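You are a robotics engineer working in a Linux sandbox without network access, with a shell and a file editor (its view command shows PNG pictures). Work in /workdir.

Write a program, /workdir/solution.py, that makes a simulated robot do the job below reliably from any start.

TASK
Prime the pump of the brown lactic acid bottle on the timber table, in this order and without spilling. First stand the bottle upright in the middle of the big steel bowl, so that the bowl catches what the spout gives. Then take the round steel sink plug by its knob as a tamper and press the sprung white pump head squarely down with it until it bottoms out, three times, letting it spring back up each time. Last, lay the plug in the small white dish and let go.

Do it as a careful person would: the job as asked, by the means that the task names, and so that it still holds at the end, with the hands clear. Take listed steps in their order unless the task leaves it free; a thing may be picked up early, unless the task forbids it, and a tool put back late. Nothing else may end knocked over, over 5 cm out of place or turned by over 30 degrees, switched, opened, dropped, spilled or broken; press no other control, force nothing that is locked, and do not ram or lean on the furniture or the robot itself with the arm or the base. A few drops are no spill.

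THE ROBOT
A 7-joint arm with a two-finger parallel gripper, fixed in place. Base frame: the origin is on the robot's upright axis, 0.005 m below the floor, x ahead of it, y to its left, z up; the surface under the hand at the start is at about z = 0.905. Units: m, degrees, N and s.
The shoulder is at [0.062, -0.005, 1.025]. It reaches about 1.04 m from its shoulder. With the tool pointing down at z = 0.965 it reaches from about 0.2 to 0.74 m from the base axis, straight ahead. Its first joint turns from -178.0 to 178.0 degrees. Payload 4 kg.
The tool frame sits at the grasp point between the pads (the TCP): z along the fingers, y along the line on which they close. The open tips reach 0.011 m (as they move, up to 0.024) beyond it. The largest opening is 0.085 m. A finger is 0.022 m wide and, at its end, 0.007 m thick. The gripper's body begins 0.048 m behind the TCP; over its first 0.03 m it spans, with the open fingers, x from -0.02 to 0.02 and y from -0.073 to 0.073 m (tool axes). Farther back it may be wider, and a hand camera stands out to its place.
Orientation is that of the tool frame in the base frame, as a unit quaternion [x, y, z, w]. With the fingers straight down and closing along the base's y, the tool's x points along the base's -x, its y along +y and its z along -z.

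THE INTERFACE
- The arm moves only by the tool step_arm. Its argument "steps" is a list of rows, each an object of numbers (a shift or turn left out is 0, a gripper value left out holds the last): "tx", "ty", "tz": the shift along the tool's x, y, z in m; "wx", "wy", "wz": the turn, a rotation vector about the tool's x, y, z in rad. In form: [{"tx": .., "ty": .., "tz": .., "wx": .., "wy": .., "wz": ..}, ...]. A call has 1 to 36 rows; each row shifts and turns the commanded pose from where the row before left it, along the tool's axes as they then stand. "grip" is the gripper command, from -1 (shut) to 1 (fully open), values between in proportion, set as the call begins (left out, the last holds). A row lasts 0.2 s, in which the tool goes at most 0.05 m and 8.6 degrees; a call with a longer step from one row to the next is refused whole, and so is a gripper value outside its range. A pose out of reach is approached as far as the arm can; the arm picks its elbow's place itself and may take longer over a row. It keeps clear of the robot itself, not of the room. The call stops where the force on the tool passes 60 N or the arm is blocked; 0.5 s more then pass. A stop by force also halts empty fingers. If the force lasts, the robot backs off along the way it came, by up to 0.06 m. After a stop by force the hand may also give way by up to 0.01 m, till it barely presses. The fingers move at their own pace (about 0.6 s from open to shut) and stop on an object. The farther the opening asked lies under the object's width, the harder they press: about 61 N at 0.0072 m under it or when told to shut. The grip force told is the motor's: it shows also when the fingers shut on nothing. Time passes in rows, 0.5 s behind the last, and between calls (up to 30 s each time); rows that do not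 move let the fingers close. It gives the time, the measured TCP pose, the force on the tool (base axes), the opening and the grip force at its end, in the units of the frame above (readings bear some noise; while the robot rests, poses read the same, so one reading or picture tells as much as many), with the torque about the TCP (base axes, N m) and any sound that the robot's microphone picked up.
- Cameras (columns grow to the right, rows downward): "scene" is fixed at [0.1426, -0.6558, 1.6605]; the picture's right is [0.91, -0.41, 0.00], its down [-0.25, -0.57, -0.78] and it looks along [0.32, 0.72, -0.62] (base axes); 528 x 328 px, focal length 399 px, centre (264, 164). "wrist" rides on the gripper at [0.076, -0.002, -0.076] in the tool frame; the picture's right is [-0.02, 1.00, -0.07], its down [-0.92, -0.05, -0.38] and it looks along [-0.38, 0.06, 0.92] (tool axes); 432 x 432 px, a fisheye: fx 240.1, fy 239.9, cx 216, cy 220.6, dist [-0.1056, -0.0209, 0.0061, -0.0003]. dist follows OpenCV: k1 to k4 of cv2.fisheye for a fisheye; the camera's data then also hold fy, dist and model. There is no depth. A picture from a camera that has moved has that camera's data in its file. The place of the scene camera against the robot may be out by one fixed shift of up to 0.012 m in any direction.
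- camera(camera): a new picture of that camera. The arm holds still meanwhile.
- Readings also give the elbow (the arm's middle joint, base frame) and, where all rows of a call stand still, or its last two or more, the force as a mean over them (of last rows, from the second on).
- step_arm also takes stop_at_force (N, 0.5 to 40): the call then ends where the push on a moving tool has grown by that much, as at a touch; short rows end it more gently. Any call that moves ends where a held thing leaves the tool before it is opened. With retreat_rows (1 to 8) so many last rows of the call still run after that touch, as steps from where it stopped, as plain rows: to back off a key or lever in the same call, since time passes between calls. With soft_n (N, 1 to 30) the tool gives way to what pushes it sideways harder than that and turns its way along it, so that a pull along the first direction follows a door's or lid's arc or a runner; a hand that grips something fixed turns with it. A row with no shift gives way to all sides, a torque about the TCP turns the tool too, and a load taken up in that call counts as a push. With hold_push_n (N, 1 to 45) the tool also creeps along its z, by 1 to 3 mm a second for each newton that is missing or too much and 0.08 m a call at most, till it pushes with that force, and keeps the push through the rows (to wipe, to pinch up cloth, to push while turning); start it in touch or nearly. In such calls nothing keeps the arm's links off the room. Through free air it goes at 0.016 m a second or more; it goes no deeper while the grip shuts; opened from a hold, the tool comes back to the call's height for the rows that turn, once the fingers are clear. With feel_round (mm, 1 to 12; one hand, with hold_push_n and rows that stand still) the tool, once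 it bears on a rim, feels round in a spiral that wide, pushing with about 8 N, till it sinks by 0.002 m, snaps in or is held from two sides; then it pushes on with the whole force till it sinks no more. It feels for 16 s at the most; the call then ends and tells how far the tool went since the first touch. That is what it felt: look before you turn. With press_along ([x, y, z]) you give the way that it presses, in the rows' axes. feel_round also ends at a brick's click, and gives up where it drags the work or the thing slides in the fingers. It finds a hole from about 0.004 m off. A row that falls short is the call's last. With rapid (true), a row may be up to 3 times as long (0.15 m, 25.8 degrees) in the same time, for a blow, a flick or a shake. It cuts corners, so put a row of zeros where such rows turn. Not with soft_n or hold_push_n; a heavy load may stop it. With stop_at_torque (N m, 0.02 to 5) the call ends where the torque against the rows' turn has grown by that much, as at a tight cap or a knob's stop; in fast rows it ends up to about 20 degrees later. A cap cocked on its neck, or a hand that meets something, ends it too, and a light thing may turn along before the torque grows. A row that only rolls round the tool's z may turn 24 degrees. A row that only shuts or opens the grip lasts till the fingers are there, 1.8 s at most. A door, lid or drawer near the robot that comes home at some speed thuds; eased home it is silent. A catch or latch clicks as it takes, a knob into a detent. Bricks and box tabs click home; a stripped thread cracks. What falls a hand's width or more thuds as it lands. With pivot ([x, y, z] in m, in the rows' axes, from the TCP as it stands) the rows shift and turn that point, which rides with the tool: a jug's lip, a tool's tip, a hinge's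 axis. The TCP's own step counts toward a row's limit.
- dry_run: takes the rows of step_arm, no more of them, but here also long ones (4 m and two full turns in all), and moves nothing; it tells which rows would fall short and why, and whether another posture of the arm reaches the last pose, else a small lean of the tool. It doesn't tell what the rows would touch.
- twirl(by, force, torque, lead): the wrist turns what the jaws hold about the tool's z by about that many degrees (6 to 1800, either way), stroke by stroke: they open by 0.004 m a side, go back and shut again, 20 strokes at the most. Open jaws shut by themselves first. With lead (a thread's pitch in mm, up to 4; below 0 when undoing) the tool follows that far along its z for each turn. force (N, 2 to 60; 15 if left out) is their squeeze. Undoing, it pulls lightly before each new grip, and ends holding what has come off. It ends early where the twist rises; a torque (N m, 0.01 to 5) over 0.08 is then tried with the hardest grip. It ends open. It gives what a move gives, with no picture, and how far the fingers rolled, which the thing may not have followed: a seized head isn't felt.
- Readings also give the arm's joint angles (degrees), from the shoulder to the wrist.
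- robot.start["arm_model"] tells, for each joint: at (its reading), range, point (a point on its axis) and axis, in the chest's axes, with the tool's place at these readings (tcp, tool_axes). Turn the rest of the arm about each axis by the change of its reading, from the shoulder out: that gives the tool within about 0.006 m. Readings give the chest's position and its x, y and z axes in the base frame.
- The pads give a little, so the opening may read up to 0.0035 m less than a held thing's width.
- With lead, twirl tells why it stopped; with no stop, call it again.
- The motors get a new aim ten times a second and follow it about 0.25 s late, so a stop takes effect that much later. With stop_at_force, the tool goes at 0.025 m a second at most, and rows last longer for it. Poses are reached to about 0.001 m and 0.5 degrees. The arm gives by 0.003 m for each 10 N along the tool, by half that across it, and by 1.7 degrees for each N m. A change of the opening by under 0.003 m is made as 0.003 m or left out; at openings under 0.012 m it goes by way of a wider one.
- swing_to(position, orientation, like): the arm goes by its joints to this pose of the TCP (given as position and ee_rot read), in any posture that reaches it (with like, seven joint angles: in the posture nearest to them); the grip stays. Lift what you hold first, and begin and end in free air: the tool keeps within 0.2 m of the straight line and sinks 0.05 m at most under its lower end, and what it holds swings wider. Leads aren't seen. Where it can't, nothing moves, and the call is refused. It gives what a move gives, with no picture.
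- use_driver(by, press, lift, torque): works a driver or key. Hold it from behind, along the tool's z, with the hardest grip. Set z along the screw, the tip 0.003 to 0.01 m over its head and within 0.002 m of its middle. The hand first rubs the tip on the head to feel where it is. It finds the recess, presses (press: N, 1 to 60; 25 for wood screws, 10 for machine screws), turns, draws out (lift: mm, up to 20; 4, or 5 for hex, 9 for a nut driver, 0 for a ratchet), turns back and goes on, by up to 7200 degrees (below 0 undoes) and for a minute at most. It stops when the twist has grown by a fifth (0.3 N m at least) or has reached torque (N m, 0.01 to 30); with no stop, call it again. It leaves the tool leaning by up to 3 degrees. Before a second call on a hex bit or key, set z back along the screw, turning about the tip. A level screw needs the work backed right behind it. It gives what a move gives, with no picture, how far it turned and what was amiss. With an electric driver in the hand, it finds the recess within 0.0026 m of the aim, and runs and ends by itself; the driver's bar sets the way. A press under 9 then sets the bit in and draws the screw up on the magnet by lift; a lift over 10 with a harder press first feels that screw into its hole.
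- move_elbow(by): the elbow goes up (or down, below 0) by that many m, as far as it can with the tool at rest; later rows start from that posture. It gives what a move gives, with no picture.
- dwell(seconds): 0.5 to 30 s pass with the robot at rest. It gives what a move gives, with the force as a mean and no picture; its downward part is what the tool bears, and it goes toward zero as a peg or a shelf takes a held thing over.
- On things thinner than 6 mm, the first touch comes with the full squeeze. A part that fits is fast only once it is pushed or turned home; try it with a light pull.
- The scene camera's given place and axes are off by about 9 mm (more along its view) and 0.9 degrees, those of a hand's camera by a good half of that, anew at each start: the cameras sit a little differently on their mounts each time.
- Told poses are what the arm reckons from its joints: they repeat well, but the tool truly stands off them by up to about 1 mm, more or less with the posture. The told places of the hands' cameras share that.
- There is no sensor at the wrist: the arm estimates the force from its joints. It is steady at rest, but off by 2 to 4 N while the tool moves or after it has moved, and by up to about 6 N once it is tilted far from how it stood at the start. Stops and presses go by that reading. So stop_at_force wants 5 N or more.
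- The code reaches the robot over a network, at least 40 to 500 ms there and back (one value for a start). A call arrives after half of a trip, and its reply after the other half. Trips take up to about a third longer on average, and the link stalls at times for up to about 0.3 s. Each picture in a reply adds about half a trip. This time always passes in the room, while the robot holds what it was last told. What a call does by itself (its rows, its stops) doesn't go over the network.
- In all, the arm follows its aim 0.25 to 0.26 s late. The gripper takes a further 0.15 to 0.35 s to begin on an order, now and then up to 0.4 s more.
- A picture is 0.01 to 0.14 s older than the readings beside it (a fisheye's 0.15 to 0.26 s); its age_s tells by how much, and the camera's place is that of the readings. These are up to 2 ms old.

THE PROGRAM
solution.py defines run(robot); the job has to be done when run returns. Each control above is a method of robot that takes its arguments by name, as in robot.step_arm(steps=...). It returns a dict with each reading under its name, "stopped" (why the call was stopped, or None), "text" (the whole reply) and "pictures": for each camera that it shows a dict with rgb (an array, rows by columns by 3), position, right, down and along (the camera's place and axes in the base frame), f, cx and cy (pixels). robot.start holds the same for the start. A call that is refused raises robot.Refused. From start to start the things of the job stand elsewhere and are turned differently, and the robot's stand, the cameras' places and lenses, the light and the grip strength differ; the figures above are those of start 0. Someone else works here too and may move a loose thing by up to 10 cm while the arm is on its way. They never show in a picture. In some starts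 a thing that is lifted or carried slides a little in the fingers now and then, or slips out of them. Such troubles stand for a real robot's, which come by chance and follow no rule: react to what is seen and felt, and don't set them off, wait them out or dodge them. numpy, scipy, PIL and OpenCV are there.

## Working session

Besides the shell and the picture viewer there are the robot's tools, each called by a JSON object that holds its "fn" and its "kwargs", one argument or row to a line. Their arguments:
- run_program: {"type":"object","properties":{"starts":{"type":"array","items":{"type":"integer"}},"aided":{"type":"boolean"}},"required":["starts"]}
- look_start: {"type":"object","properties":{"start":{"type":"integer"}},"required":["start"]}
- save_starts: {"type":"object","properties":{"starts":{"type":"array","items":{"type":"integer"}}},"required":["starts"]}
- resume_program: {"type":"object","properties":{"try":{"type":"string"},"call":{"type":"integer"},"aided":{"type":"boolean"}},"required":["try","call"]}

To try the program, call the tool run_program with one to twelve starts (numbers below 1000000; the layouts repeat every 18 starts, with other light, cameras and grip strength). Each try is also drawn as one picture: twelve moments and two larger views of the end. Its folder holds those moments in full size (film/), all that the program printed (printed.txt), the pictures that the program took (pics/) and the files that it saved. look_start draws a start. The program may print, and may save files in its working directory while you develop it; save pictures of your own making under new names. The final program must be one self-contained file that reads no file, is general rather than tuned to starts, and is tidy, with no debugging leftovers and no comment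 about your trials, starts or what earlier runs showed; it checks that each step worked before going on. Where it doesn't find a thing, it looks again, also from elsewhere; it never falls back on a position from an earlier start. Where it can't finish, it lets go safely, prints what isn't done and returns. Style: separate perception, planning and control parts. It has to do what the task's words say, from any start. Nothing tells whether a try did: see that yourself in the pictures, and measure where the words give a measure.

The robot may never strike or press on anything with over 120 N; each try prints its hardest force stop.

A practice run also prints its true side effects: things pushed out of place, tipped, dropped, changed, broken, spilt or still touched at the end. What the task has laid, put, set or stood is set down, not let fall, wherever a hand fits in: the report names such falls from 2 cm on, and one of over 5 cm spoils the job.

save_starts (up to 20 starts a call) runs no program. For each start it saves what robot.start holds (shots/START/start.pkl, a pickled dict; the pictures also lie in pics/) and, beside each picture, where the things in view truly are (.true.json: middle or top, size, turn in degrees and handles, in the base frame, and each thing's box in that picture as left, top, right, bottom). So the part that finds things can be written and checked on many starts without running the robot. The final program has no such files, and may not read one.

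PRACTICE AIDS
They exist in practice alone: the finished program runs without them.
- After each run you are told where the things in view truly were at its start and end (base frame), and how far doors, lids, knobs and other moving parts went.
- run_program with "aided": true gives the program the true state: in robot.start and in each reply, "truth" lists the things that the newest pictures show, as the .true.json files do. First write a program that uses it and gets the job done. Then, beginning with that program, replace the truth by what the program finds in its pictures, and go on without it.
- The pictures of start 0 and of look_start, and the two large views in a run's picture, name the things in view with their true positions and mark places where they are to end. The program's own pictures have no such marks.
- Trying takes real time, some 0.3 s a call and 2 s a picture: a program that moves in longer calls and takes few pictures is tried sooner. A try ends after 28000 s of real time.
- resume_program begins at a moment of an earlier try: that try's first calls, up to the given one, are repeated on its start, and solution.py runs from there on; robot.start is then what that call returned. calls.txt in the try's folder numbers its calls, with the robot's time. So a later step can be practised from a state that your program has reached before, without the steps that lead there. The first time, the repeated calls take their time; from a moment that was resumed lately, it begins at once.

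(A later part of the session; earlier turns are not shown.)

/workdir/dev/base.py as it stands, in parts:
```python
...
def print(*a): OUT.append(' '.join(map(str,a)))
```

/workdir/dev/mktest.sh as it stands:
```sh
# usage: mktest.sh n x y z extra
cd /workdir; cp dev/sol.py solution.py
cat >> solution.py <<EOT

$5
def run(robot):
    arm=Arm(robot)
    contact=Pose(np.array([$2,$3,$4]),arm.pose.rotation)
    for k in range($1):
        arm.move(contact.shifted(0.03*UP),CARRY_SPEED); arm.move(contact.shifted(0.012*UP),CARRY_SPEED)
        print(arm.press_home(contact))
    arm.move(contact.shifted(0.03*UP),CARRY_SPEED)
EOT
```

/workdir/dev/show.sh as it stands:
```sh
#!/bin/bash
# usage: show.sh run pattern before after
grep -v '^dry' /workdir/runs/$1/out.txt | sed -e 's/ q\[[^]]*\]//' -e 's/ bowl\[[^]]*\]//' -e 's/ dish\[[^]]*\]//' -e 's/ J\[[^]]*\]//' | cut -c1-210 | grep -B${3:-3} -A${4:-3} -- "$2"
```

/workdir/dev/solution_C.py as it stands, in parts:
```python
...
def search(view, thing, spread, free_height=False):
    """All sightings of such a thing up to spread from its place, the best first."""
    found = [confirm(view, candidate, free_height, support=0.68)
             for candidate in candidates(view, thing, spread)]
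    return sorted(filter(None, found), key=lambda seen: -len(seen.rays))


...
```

```bash
cd /workdir && cat > solution.py <<'EOF'
import numpy as np
from scipy.spatial.transform import Rotation
def run(robot):
    s=robot.start
    def P(s): print(s['clock'],s['position'],s['ee_rot'],s['wrist_force'],s['ft_torque'],s['stopped'])
    P(s)
    R=Rotation.from_quat(s['ee_rot'])
    down=R.inv().apply([0,0,-1])
    row=lambda d,w=0.: dict(zip(('tx','ty','tz'),(down*d).tolist()),wy=w)
    while s['wrist_force'][2]<40:
        s=robot.step_arm(steps=[row(.003)]+[row(0)]*2); P(s)
    s=robot.step_arm(steps=[row(-.004,.0025)]*16+[row(0)]*2); P(s)
EOF
```

```text
(no output)
```

{"fn": "resume_program", "kwargs": {
  "try": "014_start51",
  "call": 139
}}

```text
start 51: the program ran to its end; ended at 234 s after 8 calls; force stops 0; side effects: wash sink drain1 plug is still touched; picture: runs/020_start51/film.png
truly, at the start (base frame, m): lactic acid bottle middle [0.496, -0.178, 0.952], turned -86.0 degrees; kitchen bowl top [0.597, 0.033, 0.896], turned 103.0 degrees; plug middle [0.631, 0.229, 0.906], turned 170.0 degrees; acid pump middle [0.481, -0.179, 1.037], slid to -0.0 (shut 0.0, open 0.013); weighing dish middle [0.38, 0.421, 0.904], turned 128.0 degrees; acid pump collar middle [0.496, -0.178, 0.958], turned -86.0 degrees; mixing bowl middle [0.597, 0.033, 0.938], turned 103.0 degrees
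truly, at the end (base frame, m): lactic acid bottle middle [0.599, 0.032, 0.956], turned -75.0 degrees; plug middle [0.598, 0.032, 1.085], turned 178.0 degrees; acid pump middle [0.585, 0.028, 1.041], slid to -0.0 (shut 0.0, open 0.013); weighing dish middle [0.38, 0.421, 0.904], turned 128.0 degrees; acid pump collar middle [0.599, 0.032, 0.962], turned -75.0 degrees; mixing bowl middle [0.597, 0.033, 0.938], turned 103.0 degrees; calibration key middle [0.626, 0.341, 0.918], slid to -0.0 (shut 0.0, open 0.002); pH meter switch middle [0.655, 0.342, 0.919], slid to 0.0 (shut 0.0, open 0.008); pH meter middle [0.609, 0.343, 0.904], turned 173.0 degrees; beer goblet middle [0.804, -0.298, 0.967], turned -154.0 degrees; beer goblet middle [0.678, -0.355, 0.967], turned 137.0 degrees; coaster middle [0.804, -0.298, 0.893], turned -161.0 degrees; coaster middle [0.678, -0.355, 0.893], turned -133.0 degrees
truly, parts that move: acid pump slides from 0 (shut) to 13 (open) mm: -0 at the start, -0 to 13 on the way, -0 at the end; calibration key slides from 0 (shut) to 2 (open) mm: -0 at the start, -0 to -0 on the way, -0 at the end; pH meter switch slides from 0 (shut) to 8 (open) mm: 0 at the start, 0 to 0 on the way, 0 at the end
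220.6 [0.5949, 0.0316, 1.0774] [0.984, 0.034, 0.177, -0.005] [-1.2, -1.0, 21.2] [0.1, 0.26, 0.14] None
221.8 [0.5952, 0.0317, 1.0763] [0.984, 0.033, 0.177, -0.007] [-1.3, -1.2, 23.9] [0.21, 0.36, -0.04] None
223.1 [0.5952, 0.0317, 1.0753] [0.983, 0.033, 0.178, -0.006] [-2.2, -1.1, 26.3] [0.28, 0.41, 0.06] None
224.4 [0.5953, 0.0315, 1.0742] [0.983, 0.033, 0.179, -0.006] [-3.2, -1.2, 28.9] [0.28, 0.44, 0.0] None
225.6 [0.5953, 0.0316, 1.073] [0.983, 0.033, 0.18, -0.006] [-3.3, -1.3, 31.8] [0.2, 0.53, 0.05] None
226.9 [0.5954, 0.0317, 1.0718] [0.983, 0.033, 0.18, -0.006] [-4.1, -1.4, 34.6] [0.14, 0.52, 0.05] None
228.2 [0.5954, 0.0317, 1.0718] [0.983, 0.033, 0.181, -0.006] [-4.8, -1.4, 38.5] [0.13, 0.56, 0.05] None
229.4 [0.5954, 0.0317, 1.0718] [0.983, 0.034, 0.182, -0.006] [-5.7, -1.6, 42.6] [0.14, 0.61, 0.05] None
233.7 [0.5942, 0.0322, 1.1047] [0.982, 0.035, 0.185, -0.008] [0.1, -1.1, -1.0] [0.22, 0.18, -0.12] None
```

{"fn": "resume_program", "kwargs": {
  "try": "014_start51",
  "call": 142
}}

```text
start 51: the program ran to its end; ended at 233 s after 4 calls; force stops 0; side effects: wash sink drain1 plug is still touched; picture: runs/021_start51/film.png
truly, at the start (base frame, m): lactic acid bottle middle [0.496, -0.178, 0.952], turned -86.0 degrees; kitchen bowl top [0.597, 0.033, 0.896], turned 103.0 degrees; plug middle [0.631, 0.229, 0.906], turned 170.0 degrees; acid pump middle [0.481, -0.179, 1.037], slid to -0.0 (shut 0.0, open 0.013); weighing dish middle [0.38, 0.421, 0.904], turned 128.0 degrees; acid pump collar middle [0.496, -0.178, 0.958], turned -86.0 degrees; mixing bowl middle [0.597, 0.033, 0.938], turned 103.0 degrees
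truly, at the end (base frame, m): lactic acid bottle middle [0.597, 0.032, 0.956], turned -76.0 degrees; plug middle [0.597, 0.032, 1.085], turned 177.0 degrees; acid pump middle [0.582, 0.028, 1.041], slid to -0.0 (shut 0.0, open 0.013); weighing dish middle [0.38, 0.421, 0.904], turned 128.0 degrees; acid pump collar middle [0.597, 0.032, 0.962], turned -76.0 degrees; mixing bowl middle [0.595, 0.033, 0.938], turned 103.0 degrees; calibration key middle [0.626, 0.341, 0.918], slid to -0.0 (shut 0.0, open 0.002); pH meter switch middle [0.655, 0.342, 0.919], slid to 0.0 (shut 0.0, open 0.008); pH meter middle [0.609, 0.343, 0.904], turned 173.0 degrees; beer goblet middle [0.804, -0.298, 0.967], turned -154.0 degrees; beer goblet middle [0.678, -0.355, 0.967], turned 137.0 degrees; coaster middle [0.804, -0.298, 0.893], turned -161.0 degrees; coaster middle [0.678, -0.355, 0.893], turned -133.0 degrees
truly, parts that move: acid pump slides from 0 (shut) to 13 (open) mm: -0 at the start, -0 to 13 on the way, -0 at the end; calibration key slides from 0 (shut) to 2 (open) mm: -0 at the start, -0 to -0 on the way, -0 at the end; pH meter switch slides from 0 (shut) to 8 (open) mm: 0 at the start, 0 to 0 on the way, 0 at the end
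224.4 [0.5952, 0.0316, 1.0739] [0.984, 0.033, 0.178, -0.006] [-1.2, -0.8, 29.9] [0.12, 0.25, -0.1] None
225.6 [0.5949, 0.0315, 1.0727] [0.983, 0.033, 0.179, -0.007] [0.2, 0.0, 32.4] [0.06, 0.35, -0.08] None
226.9 [0.5951, 0.0317, 1.0719] [0.983, 0.033, 0.179, -0.007] [-0.4, -0.1, 35.8] [0.06, 0.39, -0.07] None
228.2 [0.5951, 0.0317, 1.0719] [0.983, 0.033, 0.18, -0.007] [-1.4, -0.2, 40.4] [0.06, 0.5, -0.07] None
232.4 [0.593, 0.032, 1.1049] [0.983, 0.033, 0.181, -0.006] [0.5, -0.3, -0.3] [0.06, 0.23, -0.22] None
```

{"fn": "resume_program", "kwargs": {
  "try": "014_start51",
  "call": 143
}}

```text
start 51: the program ran to its end; ended at 233 s after 3 calls; force stops 0; side effects: wash sink drain1 plug is still touched; picture: runs/022_start51/film.png
truly, at the start (base frame, m): lactic acid bottle middle [0.496, -0.178, 0.952], turned -86.0 degrees; kitchen bowl top [0.597, 0.033, 0.896], turned 103.0 degrees; plug middle [0.631, 0.229, 0.906], turned 170.0 degrees; acid pump middle [0.481, -0.179, 1.037], slid to -0.0 (shut 0.0, open 0.013); weighing dish middle [0.38, 0.421, 0.904], turned 128.0 degrees; acid pump collar middle [0.496, -0.178, 0.958], turned -86.0 degrees; mixing bowl middle [0.597, 0.033, 0.938], turned 103.0 degrees
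truly, at the end (base frame, m): lactic acid bottle middle [0.596, 0.032, 0.956], turned -76.0 degrees; plug middle [0.597, 0.032, 1.085], turned 177.0 degrees; acid pump middle [0.582, 0.028, 1.041], slid to -0.0 (shut 0.0, open 0.013); weighing dish middle [0.38, 0.421, 0.904], turned 128.0 degrees; acid pump collar middle [0.596, 0.032, 0.962], turned -76.0 degrees; mixing bowl middle [0.595, 0.033, 0.938], turned 103.0 degrees; calibration key middle [0.626, 0.341, 0.918], slid to -0.0 (shut 0.0, open 0.002); pH meter switch middle [0.655, 0.342, 0.919], slid to 0.0 (shut 0.0, open 0.008); pH meter middle [0.609, 0.343, 0.904], turned 173.0 degrees; beer goblet middle [0.804, -0.298, 0.967], turned -154.0 degrees; beer goblet middle [0.678, -0.355, 0.967], turned 137.0 degrees; coaster middle [0.804, -0.298, 0.893], turned -161.0 degrees; coaster middle [0.678, -0.355, 0.893], turned -133.0 degrees
truly, parts that move: acid pump slides from 0 (shut) to 13 (open) mm: -0 at the start, -0 to 13 on the way, -0 at the end; calibration key slides from 0 (shut) to 2 (open) mm: -0 at the start, -0 to -0 on the way, -0 at the end; pH meter switch slides from 0 (shut) to 8 (open) mm: 0 at the start, 0 to 0 on the way, 0 at the end
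225.6 [0.5951, 0.0316, 1.0726] [0.983, 0.033, 0.179, -0.006] [1.6, -0.7, 33.1] [0.16, 0.45, -0.07] None
226.9 [0.5951, 0.0317, 1.0719] [0.983, 0.032, 0.179, -0.007] [0.9, -1.0, 36.5] [0.13, 0.54, -0.07] None
228.2 [0.595, 0.0317, 1.0719] [0.983, 0.032, 0.181, -0.007] [0.4, -0.9, 40.4] [0.13, 0.58, -0.08] None
232.4 [0.5929, 0.0318, 1.1054] [0.983, 0.032, 0.18, -0.009] [0.4, 0.1, -0.1] [0.1, 0.24, -0.23] None
```

{"fn": "resume_program", "kwargs": {
  "try": "014_start51",
  "call": 145
}}

```text
start 51: the program ran to its end; ended at 234 s after 2 calls; force stops 0; side effects: acid pump was pressed out of turn; wash sink drain1 plug is still touched; picture: runs/023_start51/film.png
truly, at the start (base frame, m): lactic acid bottle middle [0.496, -0.178, 0.952], turned -86.0 degrees; kitchen bowl top [0.597, 0.033, 0.896], turned 103.0 degrees; plug middle [0.631, 0.229, 0.906], turned 170.0 degrees; acid pump middle [0.481, -0.179, 1.037], slid to -0.0 (shut 0.0, open 0.013); weighing dish middle [0.38, 0.421, 0.904], turned 128.0 degrees; acid pump collar middle [0.496, -0.178, 0.958], turned -86.0 degrees; mixing bowl middle [0.597, 0.033, 0.938], turned 103.0 degrees
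truly, at the end (base frame, m): lactic acid bottle middle [0.597, 0.033, 0.956], turned -76.0 degrees; plug middle [0.596, 0.032, 1.084], turned 172.0 degrees; acid pump middle [0.582, 0.029, 1.041], slid to -0.0 (shut 0.0, open 0.013); weighing dish middle [0.38, 0.421, 0.904], turned 128.0 degrees; acid pump collar middle [0.597, 0.033, 0.962], turned -76.0 degrees; mixing bowl middle [0.595, 0.034, 0.938], turned 103.0 degrees; calibration key middle [0.626, 0.341, 0.918], slid to -0.0 (shut 0.0, open 0.002); pH meter switch middle [0.655, 0.342, 0.919], slid to 0.0 (shut 0.0, open 0.008); pH meter middle [0.609, 0.343, 0.904], turned 173.0 degrees; beer goblet middle [0.804, -0.298, 0.967], turned -154.0 degrees; beer goblet middle [0.678, -0.355, 0.967], turned 137.0 degrees; coaster middle [0.804, -0.298, 0.893], turned -161.0 degrees; coaster middle [0.678, -0.355, 0.893], turned -133.0 degrees
truly, parts that move: acid pump slides from 0 (shut) to 13 (open) mm: -0 at the start, -0 to 13 on the way, -0 at the end; calibration key slides from 0 (shut) to 2 (open) mm: -0 at the start, -0 to -0 on the way, -0 at the end; pH meter switch slides from 0 (shut) to 8 (open) mm: 0 at the start, 0 to 0 on the way, 0 at the end
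228.2 [0.5948, 0.0312, 1.072] [0.984, 0.032, 0.176, -0.006] [0.1, -0.5, 39.8] [-0.09, 0.37, -0.01] None
229.4 [0.5947, 0.0312, 1.0719] [0.984, 0.032, 0.177, -0.006] [-1.2, -0.8, 44.1] [-0.06, 0.41, -0.02] None
233.7 [0.5922, 0.0318, 1.1036] [0.984, 0.032, 0.173, -0.007] [0.2, -0.8, -0.7] [0.2, 0.1, -0.24] None
```

```bash
cd /workdir && sed -n 84,88p runs/014_start51/out.txt | cut -c1-100; sh dev/mktest.sh 3 0.5940 0.0313 1.0865 "
_rng=np.random.default_rng()
_old=Arm._deeper
def _new(self,contact,force,depth):
    p=_old(self,contact,force,depth)
    if len(p)==1:
        p=[Pose(p[0].position+_rng.normal(0,.001,3)*[1,1,0],Rotation.from_rotvec(_rng.normal(0,.015,3))*p[0].rotation)]
    return p
Arm._deeper=_new
MOST_GIVE=0.026
"
```

```text
step_ prime_pump/inspect_bottle/locate/look_for/travel/go t141.8 [0.5084, 0.0252, 1.1222] q[0.984, 0
PIC 28 prime_pump/inspect_bottle/locate/look_for/look bottle[0.5985, 0.0321, 0.8962] bowl[0.5973, 0.
step_ prime_pump/stroke/go t144.6 [0.5939, 0.0316, 1.1184] q[0.984, 0.033, 0.174, -0.006] F[-0.11, -
step_ prime_pump/stroke/go t146.4 [0.5936, 0.0316, 1.1006] q[0.984, 0.033, 0.174, -0.006] F[0.41, -0
step_ prime_pump/stroke t147.7 [0.5936, 0.0318, 1.0956] q[0.984, 0.033, 0.174, -0.006] F[0.32, -0.79
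```

{"fn": "resume_program", "kwargs": {
  "try": "014_start51",
  "call": 86
}}

```text
start 51: the program ran to its end; ended at 224 s after 51 calls; force stops 0; side effects: wash sink drain1 plug is still touched; picture: runs/024_start51/film.png
truly, at the start (base frame, m): lactic acid bottle middle [0.496, -0.178, 0.952], turned -86.0 degrees; kitchen bowl top [0.597, 0.033, 0.896], turned 103.0 degrees; plug middle [0.631, 0.229, 0.906], turned 170.0 degrees; acid pump middle [0.481, -0.179, 1.037], slid to -0.0 (shut 0.0, open 0.013); weighing dish middle [0.38, 0.421, 0.904], turned 128.0 degrees; acid pump collar middle [0.496, -0.178, 0.958], turned -86.0 degrees; mixing bowl middle [0.597, 0.033, 0.938], turned 103.0 degrees
truly, at the end (base frame, m): lactic acid bottle middle [0.598, 0.03, 0.956], turned -77.0 degrees; plug middle [0.598, 0.032, 1.096], turned 175.0 degrees; acid pump middle [0.584, 0.026, 1.041], slid to -0.0 (shut 0.0, open 0.013); weighing dish middle [0.38, 0.421, 0.904], turned 128.0 degrees; acid pump collar middle [0.598, 0.03, 0.962], turned -77.0 degrees; mixing bowl middle [0.599, 0.031, 0.938], turned 102.0 degrees; calibration key middle [0.626, 0.341, 0.918], slid to -0.0 (shut 0.0, open 0.002); pH meter switch middle [0.655, 0.342, 0.919], slid to 0.0 (shut 0.0, open 0.008); pH meter middle [0.609, 0.343, 0.904], turned 173.0 degrees; beer goblet middle [0.804, -0.298, 0.967], turned -154.0 degrees; beer goblet middle [0.678, -0.355, 0.967], turned 137.0 degrees; coaster middle [0.804, -0.298, 0.893], turned -161.0 degrees
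truly, parts that move: acid pump slides from 0 (shut) to 13 (open) mm: -0 at the start, -0 to 13 on the way, -0 at the end; calibration key slides from 0 (shut) to 2 (open) mm: -0 at the start, -0 to -0 on the way, -0 at the end; pH meter switch slides from 0 (shut) to 8 (open) mm: 0 at the start, 0 to 0 on the way, 0 at the end
1.0731
1.0721
1.0718
```

{"fn": "resume_program", "kwargs": {
  "try": "014_start51",
  "call": 86
}}

```text
start 51: the program ran to its end; ended at 226 s after 51 calls; force stops 0; side effects: wash sink drain1 plug is still touched; picture: runs/025_start51/film.png
truly, at the start (base frame, m): lactic acid bottle middle [0.496, -0.178, 0.952], turned -86.0 degrees; kitchen bowl top [0.597, 0.033, 0.896], turned 103.0 degrees; plug middle [0.631, 0.229, 0.906], turned 170.0 degrees; acid pump middle [0.481, -0.179, 1.037], slid to -0.0 (shut 0.0, open 0.013); weighing dish middle [0.38, 0.421, 0.904], turned 128.0 degrees; acid pump collar middle [0.496, -0.178, 0.958], turned -86.0 degrees; mixing bowl middle [0.597, 0.033, 0.938], turned 103.0 degrees
truly, at the end (base frame, m): lactic acid bottle middle [0.599, 0.032, 0.956], turned -74.0 degrees; plug middle [0.598, 0.032, 1.097], turned 174.0 degrees; acid pump middle [0.584, 0.028, 1.041], slid to -0.0 (shut 0.0, open 0.013); weighing dish middle [0.38, 0.421, 0.904], turned 128.0 degrees; acid pump collar middle [0.599, 0.032, 0.962], turned -74.0 degrees; mixing bowl middle [0.598, 0.033, 0.938], turned 105.0 degrees; calibration key middle [0.626, 0.341, 0.918], slid to -0.0 (shut 0.0, open 0.002); pH meter switch middle [0.655, 0.342, 0.919], slid to 0.0 (shut 0.0, open 0.008); pH meter middle [0.609, 0.343, 0.904], turned 173.0 degrees; beer goblet middle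 [0.804, -0.298, 0.967], turned -154.0 degrees; beer goblet middle [0.678, -0.355, 0.967], turned 137.0 degrees; coaster middle [0.804, -0.298, 0.893], turned -161.0 degrees
truly, parts that move: acid pump slides from 0 (shut) to 13 (open) mm: -0 at the start, -0 to 13 on the way, -0 at the end; calibration key slides from 0 (shut) to 2 (open) mm: -0 at the start, -0 to -0 on the way, -0 at the end; pH meter switch slides from 0 (shut) to 8 (open) mm: 0 at the start, 0 to 0 on the way, 0 at the end
1.072
1.072
1.0719
```

```bash
cd /workdir && sh dev/mktest.sh 3 0.5940 0.0313 1.0865 "
_old=Arm._deeper
def _new(self,contact,force,depth):
    p=_old(self,contact,force,depth)
    if len(p)==1 and depth>.005:
        p=[between(self.aim,p[0],k/33) for k in range(1,34)]
    return p
Arm._deeper=_new
MOST_GIVE=0.029
"
```

```text
(no output)
```

{"fn": "resume_program", "kwargs": {
  "try": "014_start51",
  "call": 86
}}

```text
start 51: the program ran to its end; ended at 571 s after 76 calls; force stops 0; side effects: wash sink drain1 plug is still touched; picture: runs/026_start51/film.png
truly, at the start (base frame, m): lactic acid bottle middle [0.496, -0.178, 0.952], turned -86.0 degrees; kitchen bowl top [0.597, 0.033, 0.896], turned 103.0 degrees; plug middle [0.631, 0.229, 0.906], turned 170.0 degrees; acid pump middle [0.481, -0.179, 1.037], slid to -0.0 (shut 0.0, open 0.013); weighing dish middle [0.38, 0.421, 0.904], turned 128.0 degrees; acid pump collar middle [0.496, -0.178, 0.958], turned -86.0 degrees; mixing bowl middle [0.597, 0.033, 0.938], turned 103.0 degrees
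truly, at the end (base frame, m): lactic acid bottle middle [0.598, 0.031, 0.956], turned -74.0 degrees; plug middle [0.598, 0.031, 1.097], turned -179.0 degrees; acid pump middle [0.584, 0.027, 1.041], slid to -0.0 (shut 0.0, open 0.013); weighing dish middle [0.38, 0.421, 0.904], turned 128.0 degrees; acid pump collar middle [0.598, 0.031, 0.962], turned -74.0 degrees; mixing bowl middle [0.596, 0.032, 0.938], turned 103.0 degrees; calibration key middle [0.626, 0.341, 0.918], slid to -0.0 (shut 0.0, open 0.002); pH meter switch middle [0.655, 0.342, 0.919], slid to 0.0 (shut 0.0, open 0.008); pH meter middle [0.609, 0.343, 0.904], turned 173.0 degrees; beer goblet middle [0.804, -0.298, 0.967], turned -154.0 degrees; beer goblet middle [0.678, -0.355, 0.967], turned 137.0 degrees; coaster middle [0.804, -0.298, 0.893], turned -161.0 degrees
truly, parts that move: acid pump slides from 0 (shut) to 13 (open) mm: -0 at the start, -0 to 13 on the way, -0 at the end; calibration key slides from 0 (shut) to 2 (open) mm: -0 at the start, -0 to -0 on the way, -0 at the end; pH meter switch slides from 0 (shut) to 8 (open) mm: 0 at the start, 0 to 0 on the way, 0 at the end
1.0718
1.0717
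1.0718
```

```bash
cd /workdir && cat > solution.py <<'EOF'
import numpy as np
from scipy.spatial.transform import Rotation
def run(robot):
    s=robot.start
    def P(s): print(s['clock'],s['position'],s['ee_rot'],s['wrist_force'],s['ft_torque'],s['stopped'])
    P(s)
    R=Rotation.from_quat(s['ee_rot'])
    down=R.inv().apply([0,0,-1])
    row=lambda d,w=0.: dict(zip(('tx','ty','tz'),(down*d).tolist()),wy=w)
    while s['wrist_force'][2]<39:
        s=robot.step_arm(steps=[row(.003,-.002)]+[row(0)]*2)
    P(s)
    s=robot.step_arm(steps=[row(-.004,.0025)]*16+[row(0)]*2); P(s)
EOF
for r in 015 018 019 020 021 022; do echo $r $(sed -n '126p;132p;139p' runs/${r}_start51/calls.txt); done
```

```text
015 126 204.1 s step_arm 132 211.6 s step_arm 139 220.6 s step_arm
018 126 204.1 s step_arm 132 212.8 s step_arm 139 221.7 s step_arm
019 126 204.1 s step_arm 132 211.6 s step_arm 139 220.6 s step_arm
020 126 204.1 s step_arm 132 211.6 s step_arm 139 220.6 s step_arm
021 126 204.1 s step_arm 132 211.6 s step_arm 139 220.6 s step_arm
022 126 204.1 s step_arm 132 211.6 s step_arm 139 220.6 s step_arm
```

{"fn": "resume_program", "kwargs": {
  "try": "014_start51",
  "call": 137
}}

```text
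start 51: the program ran to its end; ended at 235 s after 11 calls; force stops 0; side effects: wash sink drain1 plug is still touched; picture: runs/027_start51/film.png
truly, at the start (base frame, m): lactic acid bottle middle [0.496, -0.178, 0.952], turned -86.0 degrees; kitchen bowl top [0.597, 0.033, 0.896], turned 103.0 degrees; plug middle [0.631, 0.229, 0.906], turned 170.0 degrees; acid pump middle [0.481, -0.179, 1.037], slid to -0.0 (shut 0.0, open 0.013); weighing dish middle [0.38, 0.421, 0.904], turned 128.0 degrees; acid pump collar middle [0.496, -0.178, 0.958], turned -86.0 degrees; mixing bowl middle [0.597, 0.033, 0.938], turned 103.0 degrees
truly, at the end (base frame, m): lactic acid bottle middle [0.6, 0.032, 0.956], turned -76.0 degrees; plug middle [0.599, 0.032, 1.087], turned 172.0 degrees; acid pump middle [0.585, 0.029, 1.041], slid to -0.0 (shut 0.0, open 0.013); weighing dish middle [0.38, 0.421, 0.904], turned 128.0 degrees; acid pump collar middle [0.6, 0.032, 0.962], turned -76.0 degrees; mixing bowl middle [0.598, 0.033, 0.938], turned 103.0 degrees; calibration key middle [0.626, 0.341, 0.918], slid to -0.0 (shut 0.0, open 0.002); pH meter switch middle [0.655, 0.342, 0.919], slid to 0.0 (shut 0.0, open 0.008); pH meter middle [0.609, 0.343, 0.904], turned 173.0 degrees; beer goblet middle [0.804, -0.298, 0.967], turned -154.0 degrees; beer goblet middle [0.678, -0.355, 0.967], turned 137.0 degrees; coaster middle [0.804, -0.298, 0.893], turned -161.0 degrees; coaster middle [0.678, -0.355, 0.893], turned -133.0 degrees
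truly, parts that move: acid pump slides from 0 (shut) to 13 (open) mm: -0 at the start, -0 to 13 on the way, -0 at the end; calibration key slides from 0 (shut) to 2 (open) mm: -0 at the start, -0 to -0 on the way, -0 at the end; pH meter switch slides from 0 (shut) to 8 (open) mm: 0 at the start, 0 to 0 on the way, 0 at the end
218.0 [0.5945, 0.031, 1.0805] [0.984, 0.031, 0.175, -0.006] [0.5, -2.0, 13.2] [0.18, 0.49, 0.13] None
230.7 [0.5952, 0.0314, 1.0717] [0.984, 0.032, 0.177, -0.006] [-3.9, -3.0, 40.4] [0.11, 0.89, 0.09] None
235.0 [0.5947, 0.032, 1.1065] [0.983, 0.032, 0.18, -0.005] [0.4, -0.9, 0.7] [0.27, 0.22, -0.28] None
```

{"fn": "resume_program", "kwargs": {
  "try": "014_start51",
  "call": 144
}}

```text
start 51: the program ran to its end; ended at 233 s after 2 calls; force stops 0; side effects: wash sink drain1 plug is still touched; picture: runs/028_start51/film.png
truly, at the start (base frame, m): lactic acid bottle middle [0.496, -0.178, 0.952], turned -86.0 degrees; kitchen bowl top [0.597, 0.033, 0.896], turned 103.0 degrees; plug middle [0.631, 0.229, 0.906], turned 170.0 degrees; acid pump middle [0.481, -0.179, 1.037], slid to -0.0 (shut 0.0, open 0.013); weighing dish middle [0.38, 0.421, 0.904], turned 128.0 degrees; acid pump collar middle [0.496, -0.178, 0.958], turned -86.0 degrees; mixing bowl middle [0.597, 0.033, 0.938], turned 103.0 degrees
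truly, at the end (base frame, m): lactic acid bottle middle [0.596, 0.032, 0.956], turned -76.0 degrees; plug middle [0.596, 0.032, 1.085], turned 177.0 degrees; acid pump middle [0.582, 0.028, 1.041], slid to -0.0 (shut 0.0, open 0.013); weighing dish middle [0.38, 0.421, 0.904], turned 128.0 degrees; acid pump collar middle [0.596, 0.032, 0.962], turned -76.0 degrees; mixing bowl middle [0.595, 0.033, 0.938], turned 103.0 degrees; calibration key middle [0.626, 0.341, 0.918], slid to -0.0 (shut 0.0, open 0.002); pH meter switch middle [0.655, 0.342, 0.919], slid to 0.0 (shut 0.0, open 0.008); pH meter middle [0.609, 0.343, 0.904], turned 173.0 degrees; beer goblet middle [0.804, -0.298, 0.967], turned -154.0 degrees; beer goblet middle [0.678, -0.355, 0.967], turned 137.0 degrees; coaster middle [0.804, -0.298, 0.893], turned -161.0 degrees; coaster middle [0.678, -0.355, 0.893], turned -133.0 degrees
truly, parts that move: acid pump slides from 0 (shut) to 13 (open) mm: -0 at the start, -0 to 13 on the way, -0 at the end; calibration key slides from 0 (shut) to 2 (open) mm: -0 at the start, -0 to -0 on the way, -0 at the end; pH meter switch slides from 0 (shut) to 8 (open) mm: 0 at the start, 0 to 0 on the way, 0 at the end
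226.9 [0.5952, 0.0316, 1.072] [0.983, 0.032, 0.179, -0.007] [0.2, -0.9, 35.0] [0.07, 0.15, -0.12] None
228.2 [0.5952, 0.0316, 1.072] [0.983, 0.032, 0.179, -0.007] [-0.8, -0.9, 39.5] [0.05, 0.26, -0.13] None
232.4 [0.5924, 0.0317, 1.1051] [0.983, 0.032, 0.179, -0.005] [0.3, -0.4, 0.0] [0.07, 0.2, -0.2] None
```

```bash
cd /workdir && ls runs/014_start67/film runs/014_start51/film | head -40; sh dev/show.sh 014_start67 'prime_pump/pick/creep' 0 0 | head -14; grep 'prime_pump/pick/go' runs/014_start67/out.txt | cut -c1-120 | head -4; python3 - <<'EOF'
import json,numpy as np
for s in range(18):
    import glob
    f=sorted(glob.glob(f'/workdir/shots/{s}/pics/*.true.json'))
    T={}
    for g in f:
        d=json.load(open(g)); d=d['things'] if isinstance(d,dict) and 'things' in d else d
        for t in d: T[t.get('name')]=t.get('middle') or t.get('top')
    b=T.get('mixing bowl') or T.get('kitchen bowl'); p=T.get('plug'); d=T.get('weighing dish')
    if b and p:
        v=np.array(p)-b; print(s,np.round(b[:2],2),np.round(p[:2],2),'dist %.3f dir %.0f'%(np.hypot(*v[:2]),np.degrees(np.arctan2(v[1],v[0]))), 'dish %.3f'%np.hypot(*(np.array(d)-b)[:2]) if d else '')
    else: print(s,list(T))
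EOF
```

```text
runs/014_start51/film:
00_0s.png
01_20s.png
02_41s.png
03_62s.png
04_79s.png
05_100s.png
06_120s.png
07_145s.png
08_171s.png
09_202s.png
10_236s.png
11_274s.png

runs/014_start67/film:
00_0s.png
01_20s.png
02_39s.png
03_63s.png
04_82s.png
05_101s.png
06_124s.png
07_147s.png
08_173s.png
09_217s.png
10_257s.png
11_292s.png
step_ prime_pump/pick/creep t119.0 [0.3344, 0.1703, 0.9826] F[-0.63, -0.28, 0.45] o0.0451 g0.1  
--
step_ prime_pump/pick/creep t139.5 [0.3597, 0.078, 1.0062] F[0.4, 0.3, 0.9] o0.0451 g0.1 stopped in row 5: the force on the tool changed by 
step_ prime_pump/pick/creep t140.9 [0.3597, 0.0781, 1.0061] F[0.4, -0.2, 0.9] o0.0451 g0.1 stopped in row 3: the force on the tool changed by 
--
step_ prime_pump/pick/creep t155.7 [0.3603, 0.0781, 1.0064] F[-0.3, -0.5, 1.2] o0.0451 g0.1 stopped in row 6: the force on the tool changed by 
step_ prime_pump/pick/creep t157.2 [0.3603, 0.078, 1.0062] F[0.0, -0.2, 0.6] o0.0451 g0.0 stopped in row 4: the force on the tool changed by 
--
step_ prime_pump/pick/creep t171.9 [0.3605, 0.0783, 1.0067] F[-0.3, 1.5, 0.5] o0.0451 g0.1 stopped in row 5: the force on the tool changed by 
step_ prime_pump/pick/creep t173.3 [0.36, 0.0781, 1.0065] F[-0.3, 1.0, 0.7] o0.0451 g0.1 stopped in row 4: the force on the tool changed by 
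--
step_ prime_pump/pick/creep t188.1 [0.3605, 0.0785, 1.0065] F[-0.7, 1.0, 1.4] o0.0451 g0.0 stopped in row 6: the force on the tool changed by 
step_ prime_pump/pick/creep t189.5 [0.3596, 0.0782, 1.0062] F[-1.6, 0.5, 1.9] o0.0451 g0.1 stopped in row 4: the force on the tool changed by 
--
step_ prime_pump/pick/go t116.1 [0.3337, 0.1705, 1.0223] q[0.881, 0.439, 0.155, -0.078] F[-0.31, 1.04, 0.17] o0.0451 g0.
step_ prime_pump/pick/go t137.5 [0.3606, 0.0782, 1.0222] q[0.96, 0.219, 0.17, -0.037] F[0.13, -0.23, -0.92] o0.0451 g0.0
step_ prime_pump/pick/go t153.7 [0.3607, 0.0783, 1.0226] q[0.961, 0.217, 0.168, -0.039] F[0.4, -0.98, 0.25] o0.0451 g0.1
step_ prime_pump/pick/go t169.9 [0.36, 0.0786, 1.0224] q[0.961, 0.218, 0.168, -0.039] F[-0.93, 0.05, -0.4] o0.0451 g0.0 
0 ['lactic acid bottle', 'kitchen bowl', 'plug', 'acid pump', 'weighing dish', 'rinse beaker', 'pH meter', 'mixing bowl']
1 ['lactic acid bottle', 'kitchen bowl', 'plug', 'acid pump', 'weighing dish', 'acid pump collar']
2 ['lactic acid bottle', 'kitchen bowl', 'plug', 'acid pump', 'weighing dish', 'acid pump collar', 'mixing bowl']
3 ['lactic acid bottle', 'kitchen bowl', 'plug', 'acid pump', 'weighing dish', 'mixing bowl', 'acid pump collar']
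4 ['lactic acid bottle', 'kitchen bowl', 'plug', 'acid pump', 'weighing dish', 'rinse beaker', 'calibration key', 'pH meter']
5 ['lactic acid bottle', 'kitchen bowl', 'plug', 'acid pump', 'weighing dish', 'acid pump collar', 'mixing bowl']
6 ['lactic acid bottle', 'kitchen bowl', 'plug', 'acid pump', 'weighing dish', 'acid pump collar', 'mixing bowl', 'beer goblet', 'coaster']
7 ['lactic acid bottle', 'kitchen bowl', 'plug', 'acid pump', 'weighing dish', 'mixing bowl', 'calibration key', 'rinse beaker', 'pH meter']
8 ['lactic acid bottle', 'kitchen bowl', 'plug', 'acid pump', 'weighing dish', 'acid pump collar', 'mixing bowl']
9 ['lactic acid bottle', 'kitchen bowl', 'plug', 'acid pump', 'weighing dish', 'acid pump collar', 'beer goblet', 'coaster', 'mixing bowl']
10 ['lactic acid bottle', 'kitchen bowl', 'plug', 'acid pump', 'weighing dish', 'acid pump collar', 'mixing bowl', 'beer goblet']
11 ['lactic acid bottle', 'kitchen bowl', 'plug', 'acid pump', 'weighing dish']
12 ['lactic acid bottle', 'kitchen bowl', 'plug', 'acid pump', 'weighing dish', 'acid pump collar', 'mixing bowl']
13 ['lactic acid bottle', 'kitchen bowl', 'plug', 'acid pump', 'weighing dish', 'acid pump collar', 'mixing bowl', 'beer goblet']
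14 ['lactic acid bottle', 'kitchen bowl', 'plug', 'acid pump', 'weighing dish', 'acid pump collar']
15 ['lactic acid bottle', 'kitchen bowl', 'plug', 'acid pump', 'weighing dish', 'mixing bowl', 'calibration key', 'pH meter', 'rinse beaker', 'acid pump collar']
16 ['lactic acid bottle', 'kitchen bowl', 'plug', 'acid pump', 'weighing dish', 'acid pump collar']
17 ['lactic acid bottle', 'kitchen bowl', 'plug', 'acid pump', 'weighing dish', 'mixing bowl', 'acid pump collar']
```

```bash
cd /workdir && cat dev/ev.py | head -30; head -c 500 shots/0/pics/*wrist.true.json; python3 - <<'EOF'
import cv2,numpy as np
a=cv2.imread('/workdir/runs/014_start51/film/06_120s.png'); b=cv2.imread('/workdir/runs/014_start67/film/08_173s.png'); print(a.shape)
k=a.shape[1]/320
c=lambda im,x,y: cv2.resize(im[int(y*k):int((y+90)*k),int(x*k):int((x+90)*k)],(600,600),interpolation=cv2.INTER_CUBIC)
cv2.imwrite('/workdir/dev/z.png',np.hstack([c(a,175,55),c(b,100,65)]))
EOF
```

```text
import sys,pickle,glob,time; sys.path.insert(0,'/workdir/dev')
from sol import *
np.set_printoptions(precision=1,suppress=True,linewidth=200)
NAMES={BOTTLE:'lactic acid bottle',BOWL:'mixing bowl',PLUG:'plug',DISH:'weighing dish'}
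def mkview(r,mount,cast=1.0):
    s=r['state']; return View(r['pictures']['wrist'],Pose(np.array(s['position']),Rotation.from_quat(s['ee_rot'])),s['opening'],mount,cast)
def truths(L):
    T={};out=[]
    for r in L:
        for t in r['truth']: T[t['name']]=t
        out.append({s:np.array([*T[n]['centre'][:2],T[n]['centre'][2]-T[n]['size'][2]/2]) for s,n in NAMES.items() if n in T})
    return out
def calib(L,verbose=True):
    TT=truths(L); m=np.zeros(6); t0=time.time()
    V=[mkview(r,m) for r in L if r['tag']=='survey']
    G=[agreeing_sightings(V,Thing(s,np.array([.55,.1,.9])),.6) for s in NAMES]
    n0=[len(g) for g in G]
    m,tab,th,mis=adjust(G,m)
    for r in L:
        if r['tag'] in('bowl','cal'):
            v=mkview(r,m)
            for g,t in zip(G,th):
                s=confirm(v,t,True) or (search(v,t,.015,True) or [None])[0]
                if s and (v.origin[2]-t.foot[2])>level_distance(v.origin,t.foot)*.9: g.append(s)
            m,tab,th,mis=adjust(G,m)
    if verbose: print(n0,[len(g) for g in G],'m',m[:3]*1e3,np.degrees(m[3:]),'tab %.1f'%((tab-TT[5][PLUG][2])*1e3),*[f"{(t.foot-TT[5][t.shape])*1e3}{t.scale:.3f}" for t in th],np.array([max(x) for x in mis]),'%.0fs'%(time.time()-t0))
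    return m,tab,th,G
if __name__=='__main__':
    for f in sorted(glob.glob(f'/workdir/runs/{sys.argv[1]}*/log.pkl')):
        print(f.split('/')[3][9:],end=' ')
{"time_s": 0.0, "things": [{"name": "lactic acid bottle", "centre": [0.442, -0.272, 0.964], "size": [0.08, 0.08, 0.119], "yaw": -95.0, "tilt": 0, "foot_top_z": [0.905, 1.024], "box": [-6, 195, 22, 241]}, {"name": "kitchen bowl", "top": [0.613, -0.048, 0.909], "size": [0.073, 0.073], "yaw": -148.0}, {"name": "plug", "centre": [0.323, 0.153, 0.918], "size": [0.068, 0.068, 0.027], "yaw": 89.0, "tilt": 0, "foot_top_z": [0.905, 0.932], "handles": [[0.323, 0.153, 0.927]], "box": [136, 107, 180, 150]},(400, 640, 3)
```

View /workdir/dev/z.png

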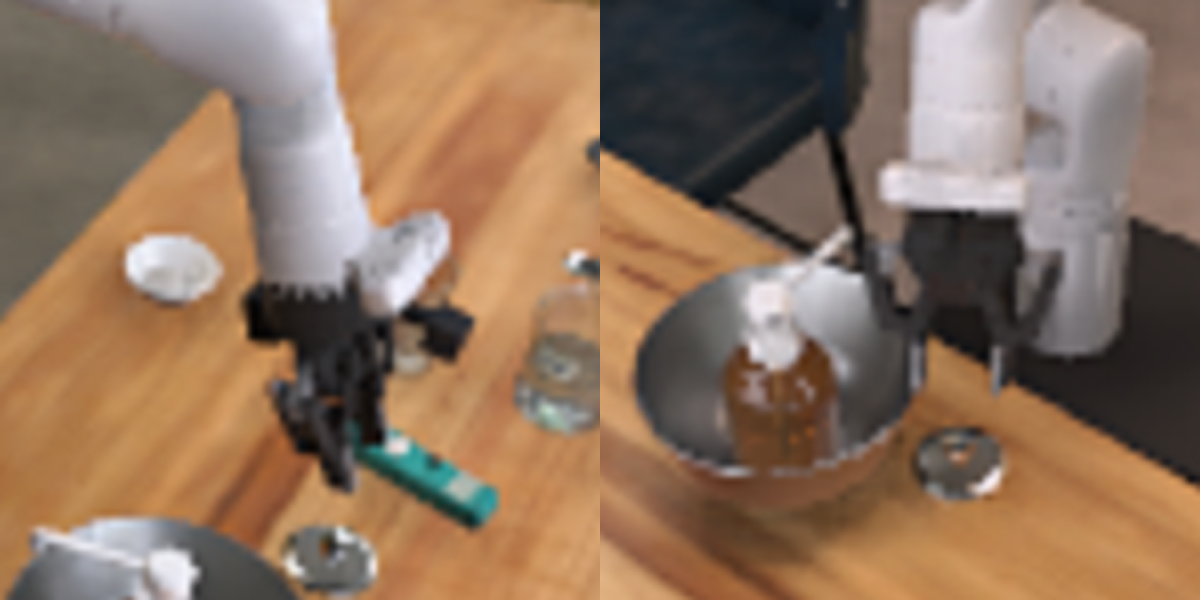

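```bash
cd /workdir && python3 - <<'EOF'
import json,numpy as np,glob,re,pickle
LAY={}
for s in range(18):
    T={}
    for g in sorted(glob.glob(f'/workdir/shots/{s}/pics/*.true.json')):
        for t in json.load(open(g))['things']: T[t.get('name')]=t.get('centre') or t.get('top')
    b=T.get('kitchen bowl'); p=T.get('plug'); d=T.get('weighing dish'); LAY[s]=(b,p,d,T['lactic acid bottle'])
    v=np.array(p)-b; print(s,np.round(b[:2],2),np.round(p[:2],2),'dist %.3f dir %.0f'%(np.hypot(*v[:2]),np.degrees(np.arctan2(v[1],v[0]))), 'dish-bowl %.2f'%np.hypot(*(np.array(d)-b)[:2]),'bottle-bowl %.2f'%np.hypot(*(np.array(LAY[s][3])-b)[:2]))
pickle.dump(LAY,open('/workdir/dev/lay.pkl','wb'))
for f in sorted(glob.glob('/workdir/runs/0*/out.txt')):
    T=open(f).read(); P=re.findall(r'plug\[([-\d.]+), ([-\d.]+)',''.join(l for l in T.split('\n') if l.startswith('PIC') and ('stand' in l or 'prime_pump/pick' in l)))
    if not P: continue
    a,b=np.array(P[0],float),np.array(P[-1],float); s=int(re.search(r'start(\d+)',f).group(1))
    if np.linalg.norm(a-b)>.01: print(f[14:26],np.round(b-a,3),'%.3f'%np.linalg.norm(a-b),'to bowl %.3f dish %.3f'%(np.linalg.norm(b-LAY[s%18][0][:2]),np.linalg.norm(b-LAY[s%18][2][:2])))
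EOF
```

```text
0 [ 0.61 -0.05] [0.32 0.15] dist 0.353 dir 145 dish-bowl 0.52 bottle-bowl 0.28
1 [0.73 0.01] [0.4 0.2] dist 0.383 dir 150 dish-bowl 0.56 bottle-bowl 0.26
2 [0.68 0.04] [0.36 0.18] dist 0.347 dir 156 dish-bowl 0.38 bottle-bowl 0.24
3 [0.4 0.1] [0.44 0.28] dist 0.183 dir 78 dish-bowl 0.29 bottle-bowl 0.32
4 [ 0.68 -0.06] [0.54 0.21] dist 0.297 dir 117 dish-bowl 0.54 bottle-bowl 0.23
5 [0.44 0.06] [0.5  0.28] dist 0.230 dir 74 dish-bowl 0.54 bottle-bowl 0.16
6 [0.38 0.08] [0.55 0.21] dist 0.213 dir 39 dish-bowl 0.36 bottle-bowl 0.26
7 [0.64 0.18] [0.37 0.3 ] dist 0.297 dir 156 dish-bowl 0.35 bottle-bowl 0.34
8 [ 0.64 -0.07] [0.58 0.15] dist 0.228 dir 104 dish-bowl 0.62 bottle-bowl 0.26
9 [0.45 0.1 ] [0.64 0.28] dist 0.267 dir 43 dish-bowl 0.30 bottle-bowl 0.23
10 [ 0.42 -0.05] [0.4  0.14] dist 0.189 dir 96 dish-bowl 0.50 bottle-bowl 0.20
11 [ 0.66 -0.07] [0.4  0.24] dist 0.404 dir 130 dish-bowl 0.45 bottle-bowl 0.24
12 [0.64 0.02] [0.35 0.25] dist 0.374 dir 140 dish-bowl 0.56 bottle-bowl 0.28
13 [ 0.41 -0.04] [0.34 0.17] dist 0.223 dir 110 dish-bowl 0.38 bottle-bowl 0.20
14 [ 0.68 -0.05] [0.4  0.26] dist 0.417 dir 131 dish-bowl 0.50 bottle-bowl 0.32
15 [0.6  0.03] [0.63 0.23] dist 0.199 dir 80 dish-bowl 0.44 bottle-bowl 0.23
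16 [ 0.67 -0.13] [0.4  0.17] dist 0.404 dir 131 dish-bowl 0.35 bottle-bowl 0.25
17 [0.4  0.02] [0.56 0.24] dist 0.274 dir 53 dish-bowl 0.38 bottle-bowl 0.19
008_start37/ [ 0.027 -0.048] 0.055 to bowl 0.337 dish 0.327
009_start40/ [-0.063  0.044] 0.076 to bowl 0.366 dish 0.174
009_start43/ [0.054 0.041] 0.068 to bowl 0.272 dish 0.112
009_start49/ [-0.405 -0.24 ] 0.471 to bowl 0.223 dish 0.196
009_start50/ [0.038 0.08 ] 0.088 to bowl 0.458 dish 0.164
014_start65/ [ 0.06  -0.079] 0.099 to bowl 0.304 dish 0.217
014_start67/ [ 0.028 -0.094] 0.098 to bowl 0.125 dish 0.274
014_start69/ [ 0.067 -0.017] 0.069 to bowl 0.205 dish 0.381
```

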